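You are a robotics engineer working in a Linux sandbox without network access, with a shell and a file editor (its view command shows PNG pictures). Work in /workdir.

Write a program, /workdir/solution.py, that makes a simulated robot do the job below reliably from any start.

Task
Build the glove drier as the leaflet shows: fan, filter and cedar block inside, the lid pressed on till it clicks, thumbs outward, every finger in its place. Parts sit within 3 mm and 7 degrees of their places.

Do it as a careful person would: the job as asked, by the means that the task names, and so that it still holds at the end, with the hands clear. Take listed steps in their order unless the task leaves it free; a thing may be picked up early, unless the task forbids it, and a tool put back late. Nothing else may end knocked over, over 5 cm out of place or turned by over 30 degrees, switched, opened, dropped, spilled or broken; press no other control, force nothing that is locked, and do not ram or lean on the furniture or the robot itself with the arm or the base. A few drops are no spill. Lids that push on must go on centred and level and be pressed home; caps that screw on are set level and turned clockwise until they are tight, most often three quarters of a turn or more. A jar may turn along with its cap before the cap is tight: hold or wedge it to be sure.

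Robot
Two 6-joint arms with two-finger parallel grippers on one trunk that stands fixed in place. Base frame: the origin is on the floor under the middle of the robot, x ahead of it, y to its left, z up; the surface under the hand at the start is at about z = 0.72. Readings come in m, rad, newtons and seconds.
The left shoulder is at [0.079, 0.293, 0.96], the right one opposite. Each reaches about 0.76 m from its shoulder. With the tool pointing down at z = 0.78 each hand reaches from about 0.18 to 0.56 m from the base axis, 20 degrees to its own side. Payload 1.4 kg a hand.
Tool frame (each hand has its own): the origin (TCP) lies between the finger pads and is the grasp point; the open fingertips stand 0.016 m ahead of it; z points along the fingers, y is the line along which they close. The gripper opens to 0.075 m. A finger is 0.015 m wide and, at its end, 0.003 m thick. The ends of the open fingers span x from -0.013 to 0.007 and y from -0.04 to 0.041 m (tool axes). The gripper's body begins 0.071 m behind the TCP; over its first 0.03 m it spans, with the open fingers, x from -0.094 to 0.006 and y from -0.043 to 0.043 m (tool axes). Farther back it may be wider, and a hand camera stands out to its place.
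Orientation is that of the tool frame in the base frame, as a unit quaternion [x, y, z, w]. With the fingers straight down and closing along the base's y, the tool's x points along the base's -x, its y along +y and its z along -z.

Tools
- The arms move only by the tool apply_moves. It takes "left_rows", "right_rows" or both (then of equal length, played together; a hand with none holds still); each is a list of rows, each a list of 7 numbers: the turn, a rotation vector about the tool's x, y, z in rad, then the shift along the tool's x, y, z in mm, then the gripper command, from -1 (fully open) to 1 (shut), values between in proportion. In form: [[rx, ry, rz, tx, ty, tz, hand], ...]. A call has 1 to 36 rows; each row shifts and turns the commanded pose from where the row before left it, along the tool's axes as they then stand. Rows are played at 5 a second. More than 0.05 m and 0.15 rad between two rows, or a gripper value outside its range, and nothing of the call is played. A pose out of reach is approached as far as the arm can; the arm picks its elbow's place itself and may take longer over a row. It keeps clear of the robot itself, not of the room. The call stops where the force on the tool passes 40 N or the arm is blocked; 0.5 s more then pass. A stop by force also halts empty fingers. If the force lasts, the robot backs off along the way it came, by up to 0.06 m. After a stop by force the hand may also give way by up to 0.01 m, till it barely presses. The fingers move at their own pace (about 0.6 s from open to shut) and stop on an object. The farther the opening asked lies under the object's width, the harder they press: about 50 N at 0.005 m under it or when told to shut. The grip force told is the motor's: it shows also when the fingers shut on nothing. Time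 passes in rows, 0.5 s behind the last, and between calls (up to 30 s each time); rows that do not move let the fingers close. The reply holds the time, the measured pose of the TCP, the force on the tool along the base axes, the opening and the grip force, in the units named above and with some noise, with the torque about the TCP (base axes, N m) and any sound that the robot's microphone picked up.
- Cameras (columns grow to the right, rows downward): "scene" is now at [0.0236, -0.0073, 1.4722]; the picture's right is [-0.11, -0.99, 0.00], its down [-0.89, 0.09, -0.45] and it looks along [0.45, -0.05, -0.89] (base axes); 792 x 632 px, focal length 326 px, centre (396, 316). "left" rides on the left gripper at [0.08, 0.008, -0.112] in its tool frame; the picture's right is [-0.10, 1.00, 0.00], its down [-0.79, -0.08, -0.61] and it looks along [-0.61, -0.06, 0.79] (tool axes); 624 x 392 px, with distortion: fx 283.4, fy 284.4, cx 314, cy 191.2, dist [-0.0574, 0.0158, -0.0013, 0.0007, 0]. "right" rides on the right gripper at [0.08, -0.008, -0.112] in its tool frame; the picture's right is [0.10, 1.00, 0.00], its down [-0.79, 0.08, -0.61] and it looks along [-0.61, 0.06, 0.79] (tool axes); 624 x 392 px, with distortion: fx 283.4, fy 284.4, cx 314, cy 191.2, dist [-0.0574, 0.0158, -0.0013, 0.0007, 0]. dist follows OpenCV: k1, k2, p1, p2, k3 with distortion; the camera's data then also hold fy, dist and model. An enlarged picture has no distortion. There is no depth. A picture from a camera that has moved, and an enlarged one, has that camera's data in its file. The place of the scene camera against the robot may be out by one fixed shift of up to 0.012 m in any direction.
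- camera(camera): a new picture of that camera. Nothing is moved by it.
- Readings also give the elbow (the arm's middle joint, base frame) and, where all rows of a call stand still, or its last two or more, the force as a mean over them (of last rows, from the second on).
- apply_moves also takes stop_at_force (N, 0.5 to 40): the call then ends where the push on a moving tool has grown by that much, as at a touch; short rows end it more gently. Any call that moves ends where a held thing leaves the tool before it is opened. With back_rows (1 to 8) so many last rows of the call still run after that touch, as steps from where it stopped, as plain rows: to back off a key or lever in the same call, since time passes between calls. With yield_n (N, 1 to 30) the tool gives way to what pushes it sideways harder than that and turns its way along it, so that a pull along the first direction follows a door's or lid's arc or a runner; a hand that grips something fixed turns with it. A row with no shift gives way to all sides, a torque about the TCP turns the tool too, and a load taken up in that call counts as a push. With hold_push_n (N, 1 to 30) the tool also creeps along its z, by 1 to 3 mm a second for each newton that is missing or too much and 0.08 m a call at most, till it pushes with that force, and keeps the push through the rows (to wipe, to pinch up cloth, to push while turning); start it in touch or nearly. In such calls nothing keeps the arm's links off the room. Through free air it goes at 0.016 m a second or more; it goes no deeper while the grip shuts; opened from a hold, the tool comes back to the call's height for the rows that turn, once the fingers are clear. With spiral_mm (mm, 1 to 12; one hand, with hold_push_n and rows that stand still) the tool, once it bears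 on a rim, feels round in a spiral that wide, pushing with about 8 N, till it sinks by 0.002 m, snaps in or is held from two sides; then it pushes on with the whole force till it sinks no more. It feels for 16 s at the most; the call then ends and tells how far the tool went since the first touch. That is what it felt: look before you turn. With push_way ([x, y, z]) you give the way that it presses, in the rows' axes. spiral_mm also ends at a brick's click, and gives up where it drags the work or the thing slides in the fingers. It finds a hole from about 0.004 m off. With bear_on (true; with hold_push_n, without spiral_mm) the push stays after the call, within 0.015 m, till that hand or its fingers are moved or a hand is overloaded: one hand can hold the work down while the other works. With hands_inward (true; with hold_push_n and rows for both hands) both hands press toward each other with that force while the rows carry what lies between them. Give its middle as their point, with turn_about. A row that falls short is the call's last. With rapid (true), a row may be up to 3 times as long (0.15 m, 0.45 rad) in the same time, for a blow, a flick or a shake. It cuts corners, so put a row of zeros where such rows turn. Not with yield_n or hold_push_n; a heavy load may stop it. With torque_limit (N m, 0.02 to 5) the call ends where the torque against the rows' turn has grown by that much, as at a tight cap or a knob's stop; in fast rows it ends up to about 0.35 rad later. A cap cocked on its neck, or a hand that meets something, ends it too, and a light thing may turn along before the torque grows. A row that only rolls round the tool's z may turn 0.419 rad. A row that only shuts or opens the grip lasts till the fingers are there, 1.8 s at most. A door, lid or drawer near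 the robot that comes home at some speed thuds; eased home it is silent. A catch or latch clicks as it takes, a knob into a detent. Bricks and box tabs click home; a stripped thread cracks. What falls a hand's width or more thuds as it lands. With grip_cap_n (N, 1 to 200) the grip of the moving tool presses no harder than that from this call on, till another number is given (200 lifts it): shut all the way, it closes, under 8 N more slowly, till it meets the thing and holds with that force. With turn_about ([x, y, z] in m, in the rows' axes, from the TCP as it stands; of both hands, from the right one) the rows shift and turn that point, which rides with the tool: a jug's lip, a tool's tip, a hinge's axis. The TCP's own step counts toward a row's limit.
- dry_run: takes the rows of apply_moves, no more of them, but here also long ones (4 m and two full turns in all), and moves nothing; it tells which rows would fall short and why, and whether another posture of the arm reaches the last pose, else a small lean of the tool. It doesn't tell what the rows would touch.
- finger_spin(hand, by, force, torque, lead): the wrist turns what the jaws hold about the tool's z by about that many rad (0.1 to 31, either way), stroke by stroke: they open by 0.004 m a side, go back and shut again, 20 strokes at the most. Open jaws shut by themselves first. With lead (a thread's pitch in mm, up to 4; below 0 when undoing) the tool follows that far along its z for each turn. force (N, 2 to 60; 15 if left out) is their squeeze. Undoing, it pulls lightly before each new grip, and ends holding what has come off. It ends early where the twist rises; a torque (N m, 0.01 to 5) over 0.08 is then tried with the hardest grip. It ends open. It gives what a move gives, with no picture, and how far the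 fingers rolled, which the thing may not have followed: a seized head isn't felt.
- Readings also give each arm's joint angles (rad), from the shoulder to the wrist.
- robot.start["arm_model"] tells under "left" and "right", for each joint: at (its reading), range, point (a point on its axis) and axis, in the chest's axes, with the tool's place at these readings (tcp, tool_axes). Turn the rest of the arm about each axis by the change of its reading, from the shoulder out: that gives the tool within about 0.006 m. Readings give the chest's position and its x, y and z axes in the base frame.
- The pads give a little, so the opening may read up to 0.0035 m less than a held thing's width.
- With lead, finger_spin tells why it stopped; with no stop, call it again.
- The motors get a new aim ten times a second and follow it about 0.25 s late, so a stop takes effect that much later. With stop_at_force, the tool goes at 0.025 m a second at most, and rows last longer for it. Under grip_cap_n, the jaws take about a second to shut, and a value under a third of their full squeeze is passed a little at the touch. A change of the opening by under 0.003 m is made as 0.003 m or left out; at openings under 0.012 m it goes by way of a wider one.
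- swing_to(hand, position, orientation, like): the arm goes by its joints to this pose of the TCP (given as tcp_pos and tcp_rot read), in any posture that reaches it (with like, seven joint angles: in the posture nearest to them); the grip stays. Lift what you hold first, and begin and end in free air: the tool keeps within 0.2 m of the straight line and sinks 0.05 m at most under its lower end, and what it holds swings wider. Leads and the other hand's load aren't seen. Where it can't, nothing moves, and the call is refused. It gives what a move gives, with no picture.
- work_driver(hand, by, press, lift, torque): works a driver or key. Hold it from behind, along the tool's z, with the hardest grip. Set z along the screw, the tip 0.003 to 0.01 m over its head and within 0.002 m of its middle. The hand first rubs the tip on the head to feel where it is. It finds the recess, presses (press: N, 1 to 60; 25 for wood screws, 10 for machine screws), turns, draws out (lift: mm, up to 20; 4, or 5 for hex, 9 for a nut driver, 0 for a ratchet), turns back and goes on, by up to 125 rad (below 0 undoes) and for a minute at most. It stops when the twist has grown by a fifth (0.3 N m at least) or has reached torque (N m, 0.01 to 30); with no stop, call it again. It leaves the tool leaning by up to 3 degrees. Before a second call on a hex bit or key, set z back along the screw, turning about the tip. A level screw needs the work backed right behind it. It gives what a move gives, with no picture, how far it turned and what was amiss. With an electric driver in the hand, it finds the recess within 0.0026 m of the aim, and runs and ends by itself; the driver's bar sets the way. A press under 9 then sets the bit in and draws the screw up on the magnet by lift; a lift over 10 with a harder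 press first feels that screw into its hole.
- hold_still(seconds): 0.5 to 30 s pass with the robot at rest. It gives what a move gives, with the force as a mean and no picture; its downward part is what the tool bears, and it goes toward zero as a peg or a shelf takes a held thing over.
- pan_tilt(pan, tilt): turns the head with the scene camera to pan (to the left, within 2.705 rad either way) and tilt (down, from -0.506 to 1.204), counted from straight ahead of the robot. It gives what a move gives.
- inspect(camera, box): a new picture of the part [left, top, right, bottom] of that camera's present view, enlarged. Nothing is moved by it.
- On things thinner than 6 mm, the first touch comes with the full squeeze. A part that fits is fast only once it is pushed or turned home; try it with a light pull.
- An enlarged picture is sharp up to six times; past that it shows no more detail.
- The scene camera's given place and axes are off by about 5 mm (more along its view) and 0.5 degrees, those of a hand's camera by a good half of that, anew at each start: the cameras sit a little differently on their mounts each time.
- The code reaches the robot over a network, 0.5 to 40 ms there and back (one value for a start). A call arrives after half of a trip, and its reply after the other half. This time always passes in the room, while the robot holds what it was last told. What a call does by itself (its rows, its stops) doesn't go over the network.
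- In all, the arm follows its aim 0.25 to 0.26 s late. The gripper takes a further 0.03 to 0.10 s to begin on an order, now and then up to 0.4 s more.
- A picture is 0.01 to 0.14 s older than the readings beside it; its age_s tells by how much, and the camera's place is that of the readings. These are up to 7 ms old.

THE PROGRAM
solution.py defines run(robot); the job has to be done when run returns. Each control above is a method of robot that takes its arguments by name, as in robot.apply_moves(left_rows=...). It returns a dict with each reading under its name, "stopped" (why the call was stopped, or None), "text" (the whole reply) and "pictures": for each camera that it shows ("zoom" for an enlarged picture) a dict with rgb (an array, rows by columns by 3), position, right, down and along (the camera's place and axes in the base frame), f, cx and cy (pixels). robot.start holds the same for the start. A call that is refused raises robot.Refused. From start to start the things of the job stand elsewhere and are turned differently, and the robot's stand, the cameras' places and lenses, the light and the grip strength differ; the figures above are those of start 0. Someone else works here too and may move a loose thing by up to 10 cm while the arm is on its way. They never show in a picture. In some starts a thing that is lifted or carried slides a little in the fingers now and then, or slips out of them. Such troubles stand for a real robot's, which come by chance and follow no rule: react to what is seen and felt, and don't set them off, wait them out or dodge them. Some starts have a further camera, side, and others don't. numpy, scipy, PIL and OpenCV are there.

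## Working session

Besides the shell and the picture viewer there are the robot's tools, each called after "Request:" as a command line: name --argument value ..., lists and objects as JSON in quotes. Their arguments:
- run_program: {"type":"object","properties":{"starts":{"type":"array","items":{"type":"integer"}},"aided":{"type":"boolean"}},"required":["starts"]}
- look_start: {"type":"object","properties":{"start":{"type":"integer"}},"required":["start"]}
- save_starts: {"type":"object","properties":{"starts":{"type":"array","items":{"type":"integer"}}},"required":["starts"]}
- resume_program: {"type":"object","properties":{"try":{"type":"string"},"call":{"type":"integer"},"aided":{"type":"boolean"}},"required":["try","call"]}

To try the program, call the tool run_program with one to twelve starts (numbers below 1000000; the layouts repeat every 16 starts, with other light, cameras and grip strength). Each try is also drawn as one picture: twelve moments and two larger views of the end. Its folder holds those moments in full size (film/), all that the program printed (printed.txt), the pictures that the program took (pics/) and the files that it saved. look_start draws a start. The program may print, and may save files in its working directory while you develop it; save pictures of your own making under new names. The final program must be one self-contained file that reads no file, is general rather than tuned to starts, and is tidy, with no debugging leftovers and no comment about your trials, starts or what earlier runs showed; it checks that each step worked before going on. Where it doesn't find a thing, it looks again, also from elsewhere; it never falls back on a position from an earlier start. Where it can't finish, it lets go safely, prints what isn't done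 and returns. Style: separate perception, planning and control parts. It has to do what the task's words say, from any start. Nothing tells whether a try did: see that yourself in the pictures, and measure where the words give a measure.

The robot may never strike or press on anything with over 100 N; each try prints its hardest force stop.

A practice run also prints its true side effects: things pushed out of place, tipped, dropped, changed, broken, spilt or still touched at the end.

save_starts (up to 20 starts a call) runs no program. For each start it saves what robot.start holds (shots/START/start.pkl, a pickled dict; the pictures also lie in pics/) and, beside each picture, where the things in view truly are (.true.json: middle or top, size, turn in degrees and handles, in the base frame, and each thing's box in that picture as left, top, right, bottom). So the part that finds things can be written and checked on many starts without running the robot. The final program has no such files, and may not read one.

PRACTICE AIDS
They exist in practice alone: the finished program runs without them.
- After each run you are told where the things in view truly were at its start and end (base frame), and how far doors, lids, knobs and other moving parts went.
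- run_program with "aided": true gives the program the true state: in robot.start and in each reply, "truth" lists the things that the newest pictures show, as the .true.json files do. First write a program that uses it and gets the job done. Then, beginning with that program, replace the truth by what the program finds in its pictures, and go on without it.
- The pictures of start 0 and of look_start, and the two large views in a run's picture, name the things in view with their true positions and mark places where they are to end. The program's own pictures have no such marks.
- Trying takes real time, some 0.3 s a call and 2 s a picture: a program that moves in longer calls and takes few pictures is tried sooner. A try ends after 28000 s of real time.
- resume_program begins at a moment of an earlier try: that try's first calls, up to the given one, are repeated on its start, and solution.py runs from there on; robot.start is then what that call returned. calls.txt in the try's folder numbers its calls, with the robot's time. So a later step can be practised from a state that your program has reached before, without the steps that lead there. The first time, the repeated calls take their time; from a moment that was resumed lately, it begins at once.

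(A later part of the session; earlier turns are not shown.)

```bash
cd /workdir; cat src/f_planning.py src/g_control.py
```

```text
# ======================================================================================
# Planning: grasps, regrasps and paths
# ======================================================================================

def hand_points():
    """Points over the fingers and the gripper's body, which finger each rides on, and the berth each needs."""
    points, rides = [GRIPPER.skin(15 * MM)], [0]
    for side, finger in zip((1, -1), FINGERS):
        fine, coarse = finger.skin(3 * MM), finger.skin(8 * MM)
        points.append(np.r_[fine[fine[:, 2] > -15 * MM], coarse[coarse[:, 2] <= -15 * MM]])
        rides.append(side)
    rides, points = np.repeat(rides, [len(p) for p in points]), np.vstack(points)
    return points, rides, .5 * MM + .055 * (15 * MM - points[:, 2])


HAND_POINTS, HAND_RIDES, HAND_BERTH = hand_points()
LIMB_BALLS = [(1, np.linspace((0, 0, .16), (0, 0, UPPER_ARM), 3), .06),
              (2, np.linspace((0, 0, .03), (FOREARM[0], 0, FOREARM[1]), 7), .055),
              (3, np.linspace((0, 0, 0), (0, 0, -WRIST), 3), .05)]


class Obstacles:
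    """Bodies to keep clear of, as a flat list of solids."""

    def __init__(self, bodies):
        self.planes, corners = [], []
        for body in bodies:
            T = body.T
            for solid in body.shape.bulk:
                self.planes.append(solid.planes @ inv(T))
                corners.append(carry(T, solid.corners))
        self.low, self.high = np.array([c.min(0) for c in corners]), np.array([c.max(0) for c in corners])

    def gaps(self, points, berth, enough):
        """The room that points of shape (poses, n, 3) have beyond their berth, for each pose, up to `enough`."""
        berth = np.broadcast_to(berth, points.shape[:2]).ravel()
        flat, gaps = points.reshape(-1, 3), np.full(len(berth), enough)
        low, high = flat - (berth + enough)[:, None], flat + (berth + enough)[:, None]
        for k in np.flatnonzero(((self.low < high.max(0)) & (self.high > low.min(0))).all(1)):
            near = np.flatnonzero(low[:, 2] < self.high[k, 2])
            near = near[((low[near] < self.high[k]) & (high[near] > self.low[k])).all(1)]
            depth = (flat[near] @ self.planes[k][:, :3].T + self.planes[k][:, 3]).max(1)
            gaps[near] = np.minimum(gaps[near], depth - berth[near])
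        return gaps.reshape(points.shape[:2]).min(1)

    def arm_gaps(self, arm, q, opening, enough, load=None):
        """The room left round an arm, and the points of its `load` in the tool's axes, at postures (n, 6)."""
        def placed(T, points):
            return points @ T[:, :3, :3].transpose(0, 2, 1) + T[:, None, :3, 3]

        frames = arm.model.frames(q)
        sets = [(frames[link], balls, radius) for link, balls, radius in LIMB_BALLS]
        sets.append((frames[6], HAND_POINTS + np.outer(HAND_RIDES, Y) * opening / 2, HAND_BERTH))
        if load is not None:
            sets.append((frames[6], load, 0.))
        return np.min([self.gaps(placed(T, points), berth, enough) for T, points, berth in sets], 0)


def backed_off(tool, way, distance):
    """Tool poses moved back along the fingers (way 0) or straight up (way 1)."""
    T = tool.copy()
    T[..., :3, 3] += (Z if way else -tool[..., :3, 2]) * distance
    return T


class Visit:
    """How an arm holds a part at one place, and how it comes and goes there with open fingers."""

    STAND_OFF = 45 * MM

    def __init__(self, arm, symmetry, grasp, opening, way):
        self.arm, self.symmetry, self.grasp, self.opening, self.way = arm, symmetry, grasp, opening, way


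class Station:
    """A pose at which a part is taken up or set down, with a cost for each arm, symmetry and grasp.

    The costs start from the postures alone; `examine` adds what the obstacles have to say.
    """

    def __init__(self, kind, T, arms, obstacles, rise, push=0., toll=0.):
        self.kind, self.T, self.arms, self.obstacles, self.rise = kind, T, arms, obstacles, rise
        self.tools = (T @ kind.symmetries)[:, None] @ np.array([grasp.T for grasp in kind.grasps])
        self.itself = Obstacles([Frame(T, None, kind.shape)])
        self.visits = {}
        lean = np.arccos(np.clip(-self.tools[..., 2, 2], -1, 1))
        lever = norm((self.tools[..., :3, 3] - self.tools[..., :3, :3] @ (.044, 0, .22) - T[:3, 3])[..., :2])
        cost = (lean / (50 * DEG)) ** 2 + (lever / .1) ** 2 * push / 28 + toll
        cost = cost + np.array([grasp.cost for grasp in kind.grasps]) / 2
        self.costs = np.array([cost + self._posture_costs(arm, 1 if push else .5) for arm in arms])
        self.best = self.costs.min(1)

    def _posture_costs(self, arm, care):
        """Postures near a joint's end cost more, and so does a stretched elbow, which is unsteady."""
        q = np.array([arm.model.readings(backed_off(self.tools, 1, height)) for height in (0, self.rise)])
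        room, stretch = joint_room(q).min(0), np.maximum(1.5 - q[..., 2].min(0), 0)
        return np.where(room > .05, 2 * (np.maximum(.3 - room, 0) / .25) ** 2 + care * (stretch / .4) ** 2, np.inf)

    def examine(self, a, g):
        """The visit for this arm and grasp; None if looking at it has changed its cost."""
        s = self.costs[a, :, g].argmin()
        if (a, s, g) in self.visits:
            return self.visits[a, s, g]
        arm, grasp, tool = self.arms[a], self.kind.grasps[g], self.tools[s, g]
        ample, least = 6 * MM, np.inf
        lifted = arm.model.readings(np.array([backed_off(tool, 1, self.rise * k) for k in (0, .5, 1)]))
        spare = self.obstacles.arm_gaps(arm, lifted, grasp.width, ample).min()
        for way, play in itertools.product((0, 1), (9 * MM, 5 * MM, 2.5 * MM)) if spare > 0 else ():
            handicap, opening = .15 * way + (9 * MM - play) * 60, min(grasp.width + 2 * play, OPEN)
            if handicap >= least:
                continue
            q = arm.model.readings(np.array([backed_off(tool, way, Visit.STAND_OFF * k) for k in (0, .2, .45, .7, 1)]))
            if joint_room(q).min() > .03 and self.itself.arm_gaps(arm, q, opening, ample).min() > -1 * MM:
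                gap = min(spare, self.obstacles.arm_gaps(arm, q, opening, ample).min())
                if gap > 0 and handicap + 2 * (1 - gap / ample) ** 2 < least:
                    least = handicap + 2 * (1 - gap / ample) ** 2
                    self.visits[a, s, g] = Visit(arm, self.kind.symmetries[s], grasp, opening, way)
        self.costs[a, s, g] += least
        self.best[a, g] = self.costs[a, :, g].min()
        return None


REGRASP_TOLL = 3.


def cheapest_route(start, goal, between, stopovers):
    """The cost and the first leg (visit at the start, next station, visit there) of the best way to the goal."""
    stations = [start, goal] + between
    while True:
        best = np.array([station.best.ravel() for station in stations])
        out, home = (best[0] + best[2:]).min(1), (best[2:] + best[1]).min(1)
        if stopovers == 0:
            route = [0, 1]
        elif stopovers == 1:
            route = [0, 2 + (out + home).argmin(), 1]
        else:
            first, last = np.argsort(out)[:40], np.argsort(home)[:40]
            total = out[first, None] + (best[2 + first, None] + best[2 + last]).min(2) + home[last]
            i, j = np.unravel_index(total.argmin(), total.shape)
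            route = [0, 2 + first[i], 2 + last[j], 1]
        cost, visits = REGRASP_TOLL * stopovers, []
        for i, j in zip(route, route[1:]):
            k = (best[i] + best[j]).argmin()
            cost += best[i, k] + best[j, k]
            if cost == np.inf:
                return cost, None
            visits += [stations[n].examine(*np.unravel_index(k, start.best.shape)) for n in (i, j)]
        if all(visits):
            return cost, (visits[0], stations[route[1]], visits[1])


def free_spots(world, part, count=5):
    """Places on the mat, well apart, with the most room round them."""
    spots = carry(world.mat.T, grid((.16, .02), (.38, .02), 0, 0, 0, 0)[:, :3] + (-.06, 0, 0))
    spots = spots[np.abs(carry(inv(world.mat.T), spots)[:, 0] + .06) < .17 - part.shape.reach]
    things = [body for body in world.bodies() if body not in (part, world.mat, world.table)]
    room = Obstacles(things).gaps(spots[:, None] + np.outer([8, 50, 150], Z) * MM, 0., .12)
    fittings = np.vstack([s.corners for s in world.mat.shape.solids[2:]])
    room = np.minimum(room, norm(spots[:, None] - carry(world.mat.T, fittings)).min(1) + 15 * MM)
    room -= np.abs(spots[:, 0] - .33) * .1
    chosen = []
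    while len(chosen) < count and room.max() > min(part.shape.reach, 30 * MM):
        chosen.append(spots[room.argmax()])
        room[norm(spots - chosen[-1]) < .09] = 0
    return chosen


def stopover_stations(world, part, arms, obstacles):
    """Poses on the mat at which a part may be set down to be taken up another way."""
    kind, stations = part.kind, []
    for spot, up in itertools.product(free_spots(world, part), kind.ups):
        upright = up[2] == 1
        for yaw in np.arange(0, 2 * np.pi / (len(kind.symmetries) if upright else 1), 30 * DEG):
            T = kind.resting(up, yaw, spot)
            above = moved(T, 3 * MM * Z)
            skin = carry(above, kind.shape.skin(5 * MM))
            if obstacles.gaps(skin[None], np.minimum(8 * MM, skin[:, 2] - spot[2] - MM), MM)[0] > 0:
                stations.append(Station(kind, T, arms, obstacles, 20 * MM, toll=0 if upright else 1))
    return stations


def plan_transfer(world, arms, part, seat):
    """The cost of getting a part into its seat, and the first leg of that: see `cheapest_route`."""
    kind = part.kind
    obstacles = Obstacles([body for body in world.bodies() if body is not part])
    start = Station(kind, part.T, arms, obstacles, 25 * MM)
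    goal = Station(kind, seat.T, arms, obstacles, kind.sinks + 15 * MM, kind.push)
    cost, leg = cheapest_route(start, goal, [], 0)
    if cost > REGRASP_TOLL + 3 and start.best.min() < np.inf:
        between = stopover_stations(world, part, arms, obstacles)
        for stopovers in (1, 2) if between else ():
            if cost > REGRASP_TOLL * stopovers + 3 * (stopovers + 1) ** 2 - 9:
                cost, leg = min((cost, leg), cheapest_route(start, goal, between, stopovers), key=lambda r: r[0])
    return cost, leg and (leg[0], None if leg[1] is goal else leg[1].T, leg[2])


def nudged(arm, q, by):
    """A posture near q that moves the tool by about that much, keeping its attitude as far as it can."""
    goal, weight = moved(tool_pose(q, arm.side), by), np.r_[1, 1, 1, .08, .08, .08]
    for _ in range(8):
        T = tool_pose(q, arm.side)
        miss = np.r_[goal[:3, 3] - T[:3, 3], rotvec(goal[:3, :3] @ T[:3, :3].T)] * weight
        J = jacobian(q, arm.side) * weight[:, None]
        q = q + np.linalg.solve(J.T @ J + .002 * np.eye(6), J.T @ miss)
        q = np.clip(q, JOINT_RANGE[:, 0] + [.1, .1, .6, .1, .3, .1], JOINT_RANGE[:, 1] - [.1, .1, .2, .1, .3, .1])
    return q


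def timed(arm, corners, speed=1.):
    """One posture for each row along a chain of postures, with a soft start and stop."""
    dense = np.vstack([np.linspace(a, b, 12, endpoint=False) for a, b in zip(corners, corners[1:])] + [corners[-1]])
    tools = tool_pose(dense, arm.side)
    swing = norm(np.diff(tools[:, :3, :3], axis=0).reshape(-1, 9)) / np.sqrt(2)
    effort = np.max([np.abs(np.diff(dense, axis=0)).max(1) / .11, norm(np.diff(tools[:, :3, 3], axis=0)) / .035,
                     swing / .11], 0)
    clock = np.r_[0, np.cumsum(effort / speed + 1e-9)]
    ticks = np.linspace(0, clock[-1], int(clock[-1]) + 2)
    rows = np.array([np.interp(ticks, clock, joint) for joint in dense.T]).T
    rows = np.vstack([rows[:1], rows, rows[-1:], rows[-1:]])
    return (rows[:-2] + rows[1:-1] + rows[2:]) / 3


def plan_path(arm, goal, obstacles, opening, load=None):
    """Postures, one for each row, that take the arm to the goal posture well clear of everything."""
    start, ample = arm.q, 22 * MM
    ends = arm.model.pose(np.array([start, goal]))[:, :3, 3]
    end_gaps = obstacles.arm_gaps(arm, np.array([start, goal]), opening, ample, load)

    def chains():
        yield [start, goal]
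        for rise, inward in itertools.product((.0, .03, .06, .1, .15, .2), (0, .07)):
            top = max(ends[:, 2].min() + rise, min(ends[:, 2].max(), ends[:, 2].min() + .08) + rise / 2)
            yield [start] + [nudged(arm, q, (-inward * (p[0] > .3), 0, max(top - p[2], rise / 3)))
                             for q, p in zip((start, goal), ends)] + [goal]
        random = np.random.default_rng(0)
        for _ in range(60):
            yield [start] + [nudged(arm, q, random.normal((0, 0, .08), .06))
                             for q in (start, (start + goal) / 2, goal)] + [goal]

    least, best = np.inf, None
    for tries, chain in enumerate(chains()):
        path = timed(arm, chain)
        dense = np.linspace(np.vstack([start, path[:-1]]), path, 2, endpoint=False, axis=1).reshape(-1, 6)
        away = norm(arm.model.pose(dense)[:, None, :3, 3] - ends)
        wanted = np.minimum((end_gaps - 2 * MM + .25 * away).min(1), ample)
        gaps = obstacles.arm_gaps(arm, dense, opening, ample, load)
        lack = (wanted - gaps).max() if (gaps > np.minimum(wanted, 2 * MM)).all() else np.inf
        if lack < least:
            least, best = lack, path
        if least < (1 if tries < 13 else 8) * MM:
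            break
    if best is None:
        raise Trouble(f"no clear way for the {arm.name} arm")
    return best
# ======================================================================================
# Control: an arm with soft joints
# ======================================================================================

class Arm:
    """One arm: its readings, its commanded posture and the frames that ride on its tool.

    Each joint is a spring toward the commanded angle and comes to rest short of it by its friction,
    so the command is kept ahead by that much, and by what it takes to exert a wanted force.
    """

    STIFFNESS = np.array([78, 78, 82, 11, 11, 11.])
    FRICTION = np.array([6, 5, 9, 10.5, 9, 10]) * 1e-3
    FRICTION_PER_NM = np.array([0, 2.6, 1, 5, 5, 0]) * 1e-3
    SHOULDER = 1

    def __init__(self, robot, name):
        self.robot, self.name, self.side = robot, name, SIDES[name]
        self.q = self._posture(robot.start)
        self.aim, self.bias, self.roughness = self.q, np.zeros(6), np.ones(6)
        self.model = Calibration(self.side, self.q)
        self.tool = Frame()
        self.eye = Frame(inv(tool_pose(self.q, self.side)) @ View.mount(robot.start["pictures"][name]), self.tool)
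        self.fingers = [Frame(None, self.tool, shape, "finger") for shape in FINGERS]
        self.body = Frame(None, self.tool, GRIPPER, "gripper")
        self.opening, self.held = OPEN, None
        self._take(robot.start)

    @property
    def rest(self):
        """A posture beside the trunk that leaves the whole table in the scene camera's view."""
        return np.array([.45 * self.side, -.15, 1.8, 1.48, np.pi / 2, .1 * self.side])

    def hand(self):
        return self.fingers + [self.body]

    def load(self):
        """Points over what the hand holds, in the tool's axes."""
        return self.held and carry(self.held.local, self.held.shape.skin(7 * MM))

    def _as_told(self, q):
        """Joint angles in this program's sense from the robot's, or the other way round."""
        return q * [-1, 1, 1, 1, -1, -1] + [0, 0, 0, 0, np.pi, 0] if self.side > 0 else q

    def _posture(self, reply):
        """The joint angles, sharpened by the finer reading of the tool's pose."""
        q = self._as_told(np.delete(np.array(reply[self.name + "_joint angles"], float), 2))
        T, R = tool_pose(q, self.side), Rotation.from_quat(reply[self.name + "_tcp_rot"]).as_matrix()
        miss = np.r_[reply[self.name + "_tcp_pos"] - T[:3, 3], rotvec(R @ T[:3, :3].T)]
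        weight = np.r_[[6.] * 3, [.6] * 3]
        J = jacobian(q, self.side) * weight[:, None]
        return q + np.linalg.solve(J.T @ J + np.eye(6), J.T @ (miss * weight))

    def _take(self, reply):
        self.reply, self.q, self.width = reply, self._posture(reply), reply[self.name + "_width"]
        self.model.advance(self.q)
        self.tool.T = self.model.pose(self.q)
        for side, finger in zip((1, -1), self.fingers):
            finger.local = shift(0, side * self.width / 2, 0)

    def play(self, aims, **options):
        """Command the postures, one a row."""
        rows, grip = [], float(1 - 2 * self.opening / OPEN)
        poses = tool_pose(np.vstack([self.aim, aims]), self.side)
        for A, B in zip(poses, poses[1:]):
            step = twist(A, B)
            parts = int(max(norm(step[:3]) / .048, norm(step[3:]) / .145)) + 1
            between = [blend(A, B, k / parts) for k in range(parts + 1)]
            for step in map(twist, between, between[1:]):
                rows.append([*map(float, step[3:]), *map(float, step[:3] / MM), grip])
        for first in range(0, len(rows), 36):
            self._take(self.robot.apply_moves(**{self.name + "_rows": rows[first:first + 36]}, **options))
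            if self.reply["stopped"]:
                self.aim = self.q
                raise Trouble(f"the {self.name} arm was stopped: {self.reply['stopped']}")
        self.aim = aims[-1]

    def take_up_command(self):
        """Command the present posture outright, so that the command is known again."""
        T = tool_pose(self.q, self.side)
        self.aim = self.q
        self._take(self.robot.swing_to(hand=self.name, position=T[:3, 3].tolist(),
                                       orientation=Rotation.from_matrix(T[:3, :3]).as_quat().tolist(),
                                       like=np.insert(self._as_told(self.q), 2, 0).tolist()))

    def _reachable(self, aim):
        return np.clip(aim, JOINT_RANGE[:, 0] + [0, 0, .3, 0, .1, 0] + .005, JOINT_RANGE[:, 1] - .005)

    def friction(self, q, torques=0.):
        """How far each joint's command has to lead it, while it exerts these torques."""
        load = np.abs(torques - gravity_torques(q, self.side))
        return self.roughness * (self.FRICTION + self.FRICTION_PER_NM * load)

    @property
    def lead(self):
        return self.aim - self.q - self.bias

    def follow(self, path, free=True):
        """Go along postures, one a row, leading each joint by its friction in the way that it turns."""
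        steps = np.diff(np.vstack([self.q, path]), axis=0)
        lead, aims, before = self.lead, [], self.q
        for q, step, coming, friction in zip(path, steps, np.vstack([steps[1:], np.zeros(6)]), self.friction(path)):
            lead = np.clip(lead + 14 * step, -friction, friction)
            aims.append(self._reachable(q + self.bias + lead + coming * [0, 0, 0, .4, .4, .4]))
        for q in path[:-2]:
            self.model.advance(q)
        self.play(np.array(aims + aims[-1:]))
        way = np.sign(steps[-3:].sum(0))
        slid = ((self.q - before) * way > .01) & (lead * way > .95 * friction) & free
        surprise = np.where(slid, np.clip(self.lead - way * friction, -.01, .01), 0)
        self.bias = self.bias + .15 * surprise
        self.roughness = np.clip(self.roughness + .08 * surprise * way / friction, .4, 3)

    def nudge(self, step):
        """Turn joints by a little each. The others are left slack; one that is stuck is urged on harder."""
        way = np.sign(step)
        lead = np.maximum(np.abs(step) + .85 * self.friction(self.q), self.lead * way + .002)
        self.play(self._reachable(self.q + self.bias + way * lead)[None])

    def posture_for(self, tool):
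        q = self.model.readings(tool)
        if np.any(joint_room(q) < -.02):
            raise Trouble(f"the {self.name} arm can't reach")
        return q

    def travel(self, q, obstacles):
        """Go to a posture by a way that is clear."""
        self.follow(plan_path(self, q, obstacles, max(self.opening, self.width), self.load()))

    def glide(self, tool, pace=8 * MM, free=True):
        """Move the tool in a straight line, by `pace` a row."""
        step = twist(self.tool.T, tool)
        count = int(max(norm(step[:3]), norm(step[3:]) * .15) / pace) + 2
        shares = np.sin(np.linspace(0, np.pi / 2, count + 1)[1:]) * .5 + np.linspace(0, 1, count + 1)[1:] * .5
        self.follow(self.posture_for(np.array([twisted(self.tool.T, step * share) for share in shares])), free)

    def _motions(self, point):
        """Shift of a point that rides on the tool, and the tool's turn, for each joint."""
        J = jacobian(self.q, self.side)
        J[:3] += np.cross(J[3:].T, self.tool.T[:3, :3] @ point).T
        return J

    def settle(self, tool, point, within, angle, above=0., height=1.5 * MM, tries=8):
        """Stand so that `lower` by `above` brings a point riding on the tool to where that pose would put it.

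        The wrist's joints make the finer steps, so the others are moved only where they have to be.
        """
        for attempt in range(tries + 1):
            J = self._motions(point)
            slant = J[:, self.SHOULDER] / J[2, self.SHOULDER]
            miss = np.r_[carry(tool, point) - carry(self.tool.T, point), rotvec(tool[:3, :3] @ self.tool.T[:3, :3].T)]
            weigh = np.eye(6)
            weigh[:2, 2] = -slant[:2]
            weigh /= np.r_[within, within, height, angle, angle, angle][:, None]
            miss, J = weigh @ (miss + slant * above), weigh @ J
            if max(norm(miss[:2]), *np.abs(miss[2:])) < 1 or attempt == tries:
                return attempt < tries
            stress = np.array([3, 3, 1, 1, 1, 1.])[:, None]
            for joints in ([3, 4, 5], [1, 3, 4, 5], [0, 3, 4, 5], [0, 1, 3, 4, 5], list(range(6))):
                step = np.zeros(6)
                step[joints] = np.linalg.lstsq(J[:, joints] * stress, miss * stress[:, 0], rcond=1e-3)[0]
                if np.abs(miss - J @ step).max() < .85:
                    break
            self.nudge(step * (np.abs(J * step).max(0) > .45))

    def lower(self, by, rows=3):
        """Sink by the shoulder joint alone, so that the way is exact however unevenly the joint slides."""
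        step = np.zeros(6)
        step[self.SHOULDER] = -by / jacobian(self.q, self.side)[2, self.SHOULDER]
        start = self.q + self.bias + np.sign(step) * self.friction(self.q)
        self.play(self._reachable(np.linspace(start, start + step, rows + 1)[1:]))

    def bear(self, tool, force, at, moment=np.zeros(3), rows=2):
        """Aim for a pose in contact, and exert a force there at a point of the room."""
        q = self.posture_for(tool)
        torques = jacobian(q, self.side).T @ np.r_[force, moment + np.cross(at - tool[:3, 3], force)]
        way = np.clip((q - self.q) / .002, -1, 1)
        aim = q + self.bias + way * self.friction(q, torques) + torques / self.STIFFNESS
        self.play(np.linspace(self.aim, self._reachable(aim), rows + 1)[1:])

    def seek(self, way, force, width, rows=3):
        """Push along a way of the room and feel round in a spiral till the held part sinks."""
        row = [0.] * 6 + [float(1 - 2 * self.opening / OPEN)]
        self._take(self.robot.apply_moves(**{self.name + "_rows": [row] * rows}, hold_push_n=force, spiral_mm=width / MM,
                                          push_way=(way @ self.tool.T[:3, :3]).tolist()))
        self.aim = self.q

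    def push(self, way, force, rows=3):
        row = [0.] * 6 + [float(1 - 2 * self.opening / OPEN)]
        self._take(self.robot.apply_moves(**{self.name + "_rows": [row] * rows}, hold_push_n=force,
                                          push_way=(way @ self.tool.T[:3, :3]).tolist()))
        self.aim = self.q

    def set_grip(self, opening, squeeze=200):
        """Open or shut the fingers and wait for them."""
        self.opening = opening
        self.play(np.array([self.aim] * 2), grip_cap_n=squeeze)
        for _ in range(4):
            before = self.width
            if abs(self.width - opening) < 1.5 * MM:
                break
            self.play(np.array([self.aim]))
            if abs(self.width - before) < .3 * MM:
                break

    def picture(self, points=None):
        """The hand camera's whole view, or an enlarged part of it that holds the points."""
        whole = self.robot.start["pictures"][self.name]
        view = View.of(whole, self.eye)
        box = [0, 0, *view.size] if points is None else view.box_round(points, 14, 5)
        return View.of(self.robot.inspect(camera=self.name, box=[int(v) for v in box])["pictures"]["zoom"], self.eye)
```

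```bash
cd /workdir; cat src/h_job.py dev/dv.py dev/shim.py dev/s1.py dev/s2.py; cat solution.py
```

```text
# ======================================================================================
# The job
# ======================================================================================

class Builder:
    def __init__(self, robot):
        self.robot, self.world = robot, World()
        self.arms = [Arm(robot, name) for name in SIDES]
        self.base_seat, self.steps = leaflet_steps()

    @property
    def base(self):
        return self.base_seat.part

    def obstacles(self, arm):
        others = [body for other in self.arms if other is not arm for body in other.hand()]
        return Obstacles([body for body in self.world.bodies() if body is not arm.held] + others)

    def park(self, arm):
        arm.opening = OPEN
        arm.travel(arm.rest, self.obstacles(arm))

    def calibrate(self, arm):
        """Learn where the camera sits on the gripper, and how the arm differs from its readings."""
        for k, (x, y, z, yaw, lean) in enumerate([(-.13, .08, .17, -.3, .1), (-.04, .1, .19, -.5, .6),
                                                  (-.12, .28, .15, 1., .1), (-.11, .2, .15, -1.3, .15)]):
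            R = rot(Y * -lean) @ rot(Z * yaw * arm.side) @ DOWNWARD
            q = arm.model.readings(pose(R, carry(self.world.mat.T, (x, y * arm.side, z))))
            if joint_room(q) < .03:
                continue
            arm.travel(q, self.obstacles(arm))
            if k == 0:
                views = [(arm.picture(), arm.width)]
                arm.set_grip(25 * MM)
                views.append((arm.picture(carry(arm.tool.T, box(.02, .03, (-.04, .02)))), arm.width))
                locate_eye(arm, views)
                arm.set_grip(OPEN)
            look(self.world, arm)
        self.park(arm)

    def pick(self, part, visit):
        arm, grasp = visit.arm, visit.grasp
        part.T = part.T @ visit.symmetry
        arm.opening = visit.opening
        arm.travel(arm.posture_for(backed_off(part.T @ grasp.T, visit.way, visit.STAND_OFF)), self.obstacles(arm))
        share, count = look(self.world, arm, corners_of(part), [self.world.loose_prior(part)])[part]
        if share < .45:
            raise Trouble(f"the {part.name} isn't where it was")
        tool = part.T @ grasp.T
        arm.glide(backed_off(tool, visit.way, 28 * MM))
        arm.settle(backed_off(tool, visit.way, 28 * MM), np.zeros(3), 2 * MM, 2 * DEG, height=5 * MM, tries=3)
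        arm.glide(backed_off(tool, visit.way, 1 * MM), 6 * MM)
        ok = arm.settle(tool, np.zeros(3), 1.2 * MM, 1.2 * DEG)
        note("  at grasp", ok, (twist(part.T @ grasp.T, arm.tool.T) * 1000).round(1))
        tool = part.T @ grasp.T
        arm.set_grip(0, part.kind.squeeze)
        note("  shut", round(arm.width * 1000, 1), (twist(tool, arm.tool.T) * 1000).round(1))
        if not -4.5 * MM < arm.width - grasp.width < 2.5 * MM:
            raise Trouble(f"the fingers shut to {arm.width / MM:.0f} mm on the {part.name}")
        off = twist(tool, arm.tool.T) * [1, 0, 1, 0, 1, 0]
        part.parent, part.local, arm.held = arm.tool, inv(twisted(grasp.T, off)), part
        arm.glide(moved(arm.tool.T, 25 * MM * Z), 6 * MM)
        look(self.world, arm, corners_of(part), [self.in_hand_prior(arm)])

    def in_hand_prior(self, arm, loose=1.):
        return Prior(arm.held, np.array([1.5, .7, 1.5]) * MM * loose, np.array([1, 2.5, 1]) * DEG * loose,
                     arm.tool.T[:3, :3], inv(arm.held.local)[:3, 3])

    def look_at_seat(self, arm, seat, loose=1.):
        part, holder = arm.held, seat.holder.part
        priors = [self.in_hand_prior(arm, loose), Prior(self.base, (MM, MM, .1 * MM), (.02 * DEG, .02 * DEG, .4 * DEG))]
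        if holder is not self.base:
            priors.append(Prior(holder, .3 * MM, .3 * DEG))
        focus = np.vstack([corners_of(part), carry(seat.T, box(.02, .02, (-.005, .02)))])
        return look(self.world, arm, focus, priors)

    def insert(self, seat, visit):
        arm, part, kind = visit.arm, visit.arm.held, seat.kind

        def tool_at(gap):
            return seat.T @ shift(0, 0, gap) @ visit.symmetry @ inv(part.local)

        def state():
            D = inv(seat.T) @ part.T @ inv(visit.symmetry)
            return D[:3, 3], rotvec(D[:3, :3])

        def log(tag, *more):
            p, w = state()
            note(f"  {tag:8s} t={arm.reply['clock']:.0f}", (p / MM).round(1), (w / DEG).round(1), arm.reply[arm.name + '_wrist_force'],
                 round(arm.width / MM, 1), *more, [l[-60:] if 'went' in l else l[:70] for l in arm.reply['text'].split('\n') if tag != 'look' and not l.startswith(('left', 'right', 'chest', 'head', 'clock'))] or '')

        def see(loose):
            found = self.look_at_seat(arm, seat, loose)
            log("look", np.round(found[part], 2), np.round(found[seat.holder.part], 2))

        arm.travel(arm.posture_for(tool_at(kind.sinks + 15 * MM)), self.obstacles(arm))
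        log("arrive")
        see(1.)
        arm.glide(tool_at(kind.sinks + 7 * MM), 3 * MM)
        ok = arm.settle(tool_at(kind.sinks), part.local[:3, 3], 1 * MM, .8 * DEG, 6 * MM, 3 * MM, 5)
        see(.3)
        ok = arm.settle(tool_at(kind.sinks), part.local[:3, 3], .8 * MM, .8 * DEG, 6 * MM, 3 * MM, 8)
        log("settle", ok)
        arm.lower(state()[0][2] - kind.sinks + 3 * MM)
        log("lower")
        arm.lower(4 * MM)
        log("lower")
        if state()[0][2] > kind.sinks - 3.5 * MM:
            arm.seek(-seat.T[:3, 2], 10, 4 * MM)
            log("seek")
        see(.5)
        if state()[0][2] > kind.sinks - 2.5 * MM:
            raise Trouble("can't enter")
        for force in (8, 14, 20, 30) if kind.push > 10 else ():
            arm.push(-seat.T[:3, 2], force, 10)
            log(f"push {force}", arm.reply.get("heard"))
            if arm.reply.get("heard"):
                break
        see(.5)
        arm.take_up_command()
        self.let_go(visit)
        log("free")
        part.T = part.T @ inv(visit.symmetry)
        part.hang_from(seat.holder.part)
        seat.part = part
        found = look(self.world, arm, corners_of(part), [Prior(part, 1 * MM, 1 * DEG), Prior(self.base, (MM, MM, .1 * MM), (.02 * DEG, .02 * DEG, .4 * DEG))])
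        note("  seated", (twist(seat.T, part.T) * 1000).round(1), found[part])

    def let_go(self, visit):
        arm, part = visit.arm, visit.arm.held
        part.hang_from(None)
        arm.held = None
        arm.set_grip(min(visit.opening, visit.grasp.width + 10 * MM))
        arm.glide(backed_off(arm.tool.T, visit.way, visit.STAND_OFF), 6 * MM)

    def set_down(self, T, visit):
        """Stand the held part on the mat."""
        arm, part = visit.arm, visit.arm.held

        def tool_at(height):
            return moved(T, height * Z) @ visit.symmetry @ inv(part.local)

        arm.travel(arm.posture_for(tool_at(20 * MM)), self.obstacles(arm))
        look(self.world, arm, corners_of(part), [self.in_hand_prior(arm)])
        arm.glide(tool_at(5 * MM), 4 * MM)
        arm.settle(tool_at(3 * MM), part.local[:3, 3], 3 * MM, .8 * DEG)
        arm.glide(tool_at(-1.5 * MM), 2 * MM, False)
        self.let_go(visit)

    def do(self, seat):
        used = [step.part for step in self.steps]
        parts = sorted((part for part in self.world.parts if part.kind is seat.kind and part not in used), key=lambda part: -part.middle[1])
        while seat.part is None:
            for part in parts:
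                cost, leg = plan_transfer(self.world, self.arms, part, seat)
                if leg:
                    break
            first, stop, second = leg
            note(seat.name, first.arm.name, "cost", round(cost, 2), "stop" if stop is not None else "", "grasp z", first.grasp.T[:3, 2].round(2), "y", first.grasp.T[:3, 1].round(2), first.opening, first.way, second.opening, second.way)
            self.pick(part, first)
            if stop is None:
                self.insert(seat, second)
            else:
                self.set_down(stop, second)
            self.park(first.arm)
# dev helper: exec the src modules into one namespace, plus drawing helpers
import glob,pickle,json,time,sys
sys.path.insert(0,'/workdir/dev')
import base as B
for _f in sorted(glob.glob('/workdir/src/*.py')): exec(compile(open(_f).read(),_f,'exec'))
np.set_printoptions(precision=4,suppress=True,linewidth=170)
show=B.show
def conv(v): return View(v.img,v.f,v.c,Frame(v.T.copy()))
def draw(view,bodies,scene,s=1,gamma=.75,most=400,img=None):
    im=(255*(view.image/255.)**gamma).astype(np.uint8) if img is None else img
    if s!=1 and img is None: im=cv2.resize(im,None,fx=s,fy=s,interpolation=cv2.INTER_CUBIC if s>1 else cv2.INTER_AREA)
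    o=Outline(view,bodies,scene,most)
    if len(o):
        _,off,cl=o.match(1.5)
        for p,a,c in zip(view.project(o.world()),off,cl):
            cv2.circle(im,tuple((((p+.5)*s-.5)*16).round().astype(int)),14,(0,255,0) if c>0 and abs(a)<1.5 else (255,0,0),-1,cv2.LINE_AA,4)
    return im
def sheet(ims,cols,w=None):
    H=max(i.shape[0] for i in ims); W=max(i.shape[1] for i in ims)
    ims=[np.pad(i,((0,H-i.shape[0]),(0,W-i.shape[1]),(0,0))) for i in ims]; ims+=[ims[0]*0]*(-len(ims)%cols)
    im=np.vstack([np.hstack(ims[k:k+cols]) for k in range(0,len(ims),cols)])
    return im if w is None else cv2.resize(im,None,fx=w/im.shape[1],fy=w/im.shape[1],interpolation=cv2.INTER_AREA)
KIND={'glove drier base':'base','fan wheel':'fan','air filter':'filter','cedar block':'cedar','wrist tube':'wrist','drier palm':'palm','little finger tube':'little','medium finger tube':'medium','long finger tube':'long','thumb tube':'thumb'}
def truth(s): return json.load(open(f'/workdir/shots/{s}/pics/000_scene.true.json'))['things']
# dev harness: logging, overlay pictures, truth-based world
import sys; sys.path.insert(0,'/workdir/dev')
import dv,os,traceback
from dv import *
LOG=open('log.txt','a',buffering=1)
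dv.note=lambda *a:print(*a,file=LOG)
_look=dv.look; _pic=Arm.picture; PICS=[]; N=[0]
def pic(self,points=None):
    v=_pic(self,points); PICS.append(v); return v
Arm.picture=pic
def look2(world,arm,focus=None,priors=()):
    PICS.clear(); T0=arm.tool.T; t=time.time(); r=_look(world,arm,focus,priors); N[0]+=1
    os.makedirs('ov',exist_ok=True); tr=[world.mat]+world.parts
    show(sheet([draw(v,tr,world.bodies()+arm.hand(),most=160) for v in PICS],2),f'ov/{N[0]:03d}.jpg')
    EXTRA=[]
    tru=arm.robot.last.get('truth')
    if tru and priors:
        tru=tru['things'] if isinstance(tru,dict) else tru
        p=priors[0].frame; c=[t for t in tru if TK.get(t['name']) is getattr(p,'kind',0)]
        if c: t=min(c,key=lambda t:norm(t['centre']-p.middle)); EXTRA=['e-t',((p.middle-t['centre'])*1000).round(1),t['centre'],t.get('yaw'),t.get('tilt')]
    a=np.array(list(r.values())); dv.note(f'    [{N[0]}]',(twist(T0,arm.tool.T)*1000).round().astype(int),'ag',round(a[:,0]@a[:,1]/a[:,1].sum(),2),*[f'{(p.offset()*1000).round().astype(int)}' for p in priors[:1]],*EXTRA)
    return r
dv.look=look2
TK={'glove drier lid':LID,'glove drier base':BASE,'fan wheel':FAN,'air filter':FILTER,'cedar block':CEDAR,'wrist tube':WRIST_TUBE,'drier palm':PALM,'little finger tube':LITTLE,'medium finger tube':MEDIUM,'long finger tube':LONG,'thumb tube':THUMB}
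def true_world(b,s):
    w=b.world; T=truth(s); w.mat.T=shift(*T[0]['centre'][:2],.729)
    for t in T:
        k=TK[t['name']]; R=rot(Z*(t['yaw']+(90 if k in(BASE,FILTER) else -90))*DEG); w.parts.append(Part(k,pose(R,np.array(t['centre'])-R@k.shape.centre)))
    b.base_seat.part=w.parts[0]; w.parts.append(Part(LID,moved(w.mat.T,(-.156,0,.0072))))
    w.fixtures.append(Frame(None,w.mat,block((215,400),(-200,240),(-9,250),WHITE),'leaflet'))
def scene_fit(b,rb):
    rb.pan_tilt(pan=0.,tilt=1.05); w=b.world; tiles=[]
    v=B.View(rb.camera(camera='scene')['pictures']['scene'])
    uv=v.proj(np.array([[x,y,z] for x in (.16,.70) for y in (-.62,.58) for z in (.72,.80)])); lo=np.maximum(uv.min(0).astype(int),0); hi=np.minimum(uv.max(0),(792,632))
    for y in range(lo[1],int(hi[1])-10,105):
        for x in range(lo[0],int(hi[0])-10,132): x=int(min(x,660)); tiles.append(B.View(rb.inspect(camera='scene',box=[x,y,x+132,y+105])['pictures']['zoom']))
    v=conv(B.stitch(tiles)); sm=v.shrunk(4); p=Prior(v.frame,.012,.01); W=[w.mat,w.table]+w.parts; st=[w.mat,b.base]
    search([(sm,st,W)],p,grid((.03,.003),(.03,.003),0,0,0,(.015,.005))); fit([(sm,st,W)],[p]); fit([(v,st,W)],[p],(4,2,1.3))
    for q in w.parts[1:]:
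        p=Prior(q,(.008,.008,.0001),(.001,.001,.05))
        if q.kind is LID: search([(sm,[q],W)],p,grid((.05,.003),(.05,.003),0,0,0,(.12,.03)))
        fit([(v,[q],W)],[p])
    return v

def checkpoint(b,rb,tag):
    "pickle the builder, to resume from this call"
    import io
    class P(pickle.Pickler):
        def persistent_id(s,o):
            if o is rb: return 'robot'
            if isinstance(o,(Kind,Shape)):
                for k,v in vars(dv).items():
                    if v is o: return 'g:'+k
                    if isinstance(v,Kind) and v.shape is o: return 's:'+k
    with open(f'ck_{tag}.pkl','wb') as f: P(f).dump((b,rb.first))
    dv.note('CHECKPOINT',tag,'call',rb.offset+len(rb.log)-1)
def restore(rb,path,call):
    class U(pickle.Unpickler):
        def persistent_load(s,p): return rb if p=='robot' else getattr(dv,p[2:]) if p[0]=='g' else getattr(dv,p[2:]).shape
    b,rb.first=U(open(path,'rb')).load(); rb.start=rb.first; rb.offset=call
    for p in b.world.parts: p.shape=p.kind.shape
    return b
def recorder(robot):
    rb=B.Rec(robot); rb.first=robot.start; rb.offset=0; return rb
import sys; sys.path.insert(0,'/workdir/dev')
from dv import *
TK={'glove drier base':BASE,'fan wheel':FAN,'air filter':FILTER,'cedar block':CEDAR,'wrist tube':WRIST_TUBE,'drier palm':PALM,'little finger tube':LITTLE,'medium finger tube':MEDIUM,'long finger tube':LONG,'thumb tube':THUMB}
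ims=[]
for s in map(int,sys.argv[1:]):
    img,f,c,T,tr=pickle.load(open(f'/workdir/data/m{s}.pkl','rb')); v=View(img,f,c,Frame(T.copy())); w=World(); t=time.time(); tr=tr or truth(s%16)
    locate_mat(w,v); t1=time.time()
    hands=[]
    for side in (1,-1):
        q=np.array([.3*side,-.1,1.6,1.45,np.pi/2,.3*side] if s>16 else B.park('left' if side>0 else 'right')); F=link_frames(q,side)
        hands+=[Frame(F[k],None,sh) for k,sh in LIMBS.items()]+[Frame(F[6],None,GRIPPER)]+[Frame(F[6]@shift(0,k*.0375,0),None,sh) for k,sh in zip((1,-1),FINGERS)]
    sv=Survey(w,v,hands); sv.outline_clutter(); base,steps=leaflet_steps()
    sv.find([BASE,LID]); sv.find([x.kind for x in steps if x.kind is not LID]); left=[BASE]+[x.kind for x in steps]; [left.remove(p.kind) for p in w.parts]; t2=time.time()
    off=w.mat.T[:3,3]-[*np.round(np.array(tr[0]['centre'][:2])/[.01,.05])*[.01,.05],.729]
    print(s,'mat err',(off*1e3).round(1),round(yaw_of(w.mat.T)/DEG,2),'cam',(twist(T,v.frame.T)*1e3).round(),'t',round(t1-t,1),round(t2-t1,1),'missing',[k.name for k in left])
    out=[]
    for p in w.parts:
        c=[x for x in tr if TK[x['name']] is p.kind]; x=min(c,key=lambda x:norm(x['centre']-p.middle)) if c else None
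        e=carry(inv(w.mat.T),p.middle)+w.mat.T[:3,3]-off-x['centre'] if x else np.ones(3); tilt=np.arccos(p.T[2,2])/DEG
        if norm(e)>.04: e=None
        ey=((yaw_of(p.T)/DEG-x['yaw']-(90 if p.kind in(BASE,FILTER) else -90)+180/p.kind.symmetries.shape[0])%(360/len(p.kind.symmetries))-180/len(p.kind.symmetries)) if e is not None and not p.kind.round and tilt<30 else 0
        if p.doubtful or (e is not None and (norm(e)>.002 or abs(ey)>3 or abs(tilt-x.get('tilt',0))>3)): print('  ',p.name,round(p.merit,2),'?' if p.doubtful else 'SURE',p.middle.round(3),None if e is None else (round(norm(e)*1e3,1),round(ey),round(tilt),x.get('tilt')))
    im=draw(v,w.parts+[w.mat,w.plate],w.bodies(),gamma=1,most=150)
    m=cv2.resize((sv.behind|sv.hidden).astype(np.uint8),tuple(v.size),interpolation=cv2.INTER_NEAREST); im[m>0]=im[m>0]*.7+(0,0,70)
    px=v.project(carry(w.mat.T,box((-.3,.26),.62,(0,0)))); lo=np.maximum(px.min(0),0).astype(int); hi=px.max(0).astype(int); ims.append(im[lo[1]:hi[1],lo[0]:hi[0]])
show(sheet(ims[:3],1))
# crops: picture | overlay | hue map, for "start:x,y" arguments
import sys; sys.path.insert(0,'/workdir/dev')
from dv import *
COL=dict(rust=(220,90,30),yellow=(255,230,0),teal=(0,200,200),blue=(30,90,255),purple=(150,50,220),ground=(60,120,60),white=(255,255,255),black=(0,0,0))
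rows=[]; cache={}
for a in sys.argv[1:]:
    s,xy=a.split(':'); xy=[float(k) for k in xy.split(',')]
    if s not in cache:
        img,f,c,T,tr=pickle.load(open(f'/workdir/data/m{s}.pkl','rb')); v=View(img,f,c,Frame(T.copy())); w=World(); locate_mat(w,v)
        sv=Survey(w,v,[]); sv.outline_clutter(); sv.find([BASE]+[x.kind for x in leaflet_steps()[1]]); cache[s]=v,w,sv
    v,w,sv=cache[s]; c=v.cropped(np.array([[*xy,.745]]),int(v.f*.065)); k=300/c.size[0]
    hm=np.zeros(sv.small.image.shape,np.uint8)
    for n,m in sv.hues.items(): hm[m]=COL[n]
    h=View(hm,sv.small.f,sv.small.centre,v.frame).cropped(np.array([[*xy,.745]]),int(sv.small.f*.065)).image
    rows+=[cv2.resize(c.image,None,fx=k,fy=k,interpolation=cv2.INTER_CUBIC),draw(c,w.parts,w.bodies(),k,1,120),cv2.resize(h,None,fx=300/h.shape[1],fy=300/h.shape[1],interpolation=cv2.INTER_NEAREST)]
show(sheet(rows,6))
import sys; sys.path.insert(0,'/workdir/dev')
from shim import *
def run(robot):
    rb=recorder(robot); rb.pan_tilt(pan=0.,tilt=1.05)
    arms=[Arm(rb,n) for n in SIDES]
    for a in arms: a.follow(timed(a,[a.q,np.array([.3*a.side,-.1,1.6,1.45,np.pi/2,.3*a.side])]))
    v=B.View(rb.inspect(camera='scene',box=[0,0,792,632])['pictures']['zoom'])
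    uv=v.proj(np.array([[x,y,z] for x in (.17,.78) for y in (-.68,.68) for z in (.72,)])); lo=np.maximum(uv.min(0).astype(int),0); hi=np.minimum(uv.max(0),(792,632))
    tiles=[B.View(rb.inspect(camera='scene',box=[x,y,x+264,y+210])['pictures']['zoom']) for y in (int(hi[1])-420,int(hi[1])-210) for x in (0,264,528)]
    m=B.stitch(tiles); pickle.dump((m.img,m.f,m.c,m.T,rb.last.get('truth'),[a.q for a in arms]),open('mosaic.pkl','wb'))
```

```bash
cd /workdir; sed -n '/class Rec/,/^def /p' dev/base.py; sed -n '/^def show/,/^def /p' dev/base.py | head -8; ls shots; ls runs/017_start0 runs/017_start0/film | head -40; tail -c 1500 runs/017_start0/log.txt
```

```text
class Rec:
    "robot wrapper that records all calls (no images)"
    def __init__(s,robot):
        s.r=robot; s.start=robot.start; s.Refused=robot.Refused; s.log=[('start',{},s.strip(robot.start))]; s.last=dict(robot.start)
    def strip(s,r): return {k:({c:{a:b for a,b in p.items() if a!='rgb'} for c,p in v.items()} if k=='pictures' else v) for k,v in r.items()}
    def __getattr__(s,name):
        def f(**k):
            try: r=getattr(s.r,name)(**k)
            except s.Refused as e:
                s.log.append((name,k,{'refused':str(e)})); raise
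            s.log.append((name,k,s.strip(r))); s.last.update(r); return r
        return f
    def save(s): pickle.dump(s.log,open('log.pkl','wb'))
def getlog(run):
def show(img,name='/tmp/a.png',s=1):
    if s!=1: img=cv2.resize(img,None,fx=s,fy=s,interpolation=cv2.INTER_AREA if s<1 else cv2.INTER_CUBIC)
    cv2.imwrite(name,np.ascontiguousarray(img[...,::-1]))
def goj(rb,h,q,g=-1,still=1,**k):
0
1
10
11
12
13
14
15
2
3
4
5
6
7
8
9
runs/017_start0:
calls.txt
ck_10.pkl
ck_11.pkl
ck_12.pkl
ck_3.pkl
ck_4.pkl
ck_5.pkl
ck_6.pkl
ck_7.pkl
ck_8.pkl
ck_9.pkl
film
film.png
log.pkl
log.txt
ov
pics
printed.txt
solution.py

runs/017_start0/film:
00_102s.png
01_127s.png
02_162s.png
03_207s.png
04_245s.png
05_290s.png
06_340s.png
07_406s.png
08_485s.png
09_601s.png
10_709s.png
11_811s.png
0
  look     t=782 [ 3.1 -2.6 22.7] [ 0.4 -0.4  0.1] [0.2, -0.2, -0.4] 15.0 [  0.94 198.  ] [  0.12 320.  ] 
  settle   t=785 [ 1.2 -0.8 20.9] [-0.2 -0.6  0.1] [0.8, -0.3, -0.1] 15.0 True ['stops so far: 1']
  lower    t=786 [-0.5  0.9 13.9] [0.2 0.1 0.2] [-0.8, 0.4, 0.3] 15.0 ['stops so far: 1']
  lower    t=788 [-1.7  2.1  9.6] [0.4 0.5 0.2] [-0.8, 0.5, -0.2] 15.0 ['stops so far: 1']
    [74] [0 0 0 0 0 0] ag 0.48 [0 0 0 0 3 0] e-t [ 3.3  0.1 -2.2] [0.535, 0.156, 0.876] 177.0 9
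  look     t=788 [-2.   1.9  9.5] [0.5 0.5 0.1] [-0.8, 0.5, -0.2] 15.0 [  0.86 196.  ] [  0.12 320.  ] 
  push 8   t=790 [ -1.6   4.2 -21. ] [0.7 0.9 0.2] [-0.1, -0.3, 0.8] 15.0 None ['stops so far: 1']
  push 14  t=793 [  2.3   3.1 -78. ] [ 0.5  0.5 -0.1] [-0.4, 1.2, 2.1] 15.0 None ['stops so far: 1']
  push 20  t=796 [   7.7    1.2 -103.4] [ 0.5 -0.4  0.2] [-7.6, 3.2, 15.6] 15.0 None ['stops so far: 1']
  push 30  t=798 [  69.5  -16.  -139. ] [ -2.8 -11.4   0.8] [1.6, 4.0, 7.3] 14.5 None ['stops so far: 1']
    [75] [0 0 0 0 0 0] ag 0.19 [ 0  0  0  2  1 -1] e-t [ 22.8  -6.9 -19.3] [0.593, 0.144, 0.751] 144.0 67
  look     t=798 [  66.6  -16.4 -139.1] [ -2.8 -11.4   1. ] [1.6, 4.0, 7.3] 14.5 [0.5 2. ] [ 0.06 92.  ] 
  free     t=803 [  70.7  -16.2 -137.2] [ -2.9 -12.1   1.2] [3.3, -1.2, -1.7] 26.5 ['stops so far: 1']
    [76] [0 0 0 0 0 0] ag 0.42 [0 0 0 0 0 0] e-t [21.6 -9.4 -0.3] [0.599, 0.145, 0.734] 63.0 101
  seated [  70.7  -16.2 -137.2  -50.5 -211.1   21.6] (np.float64(0.0), np.float64(0.0))
```

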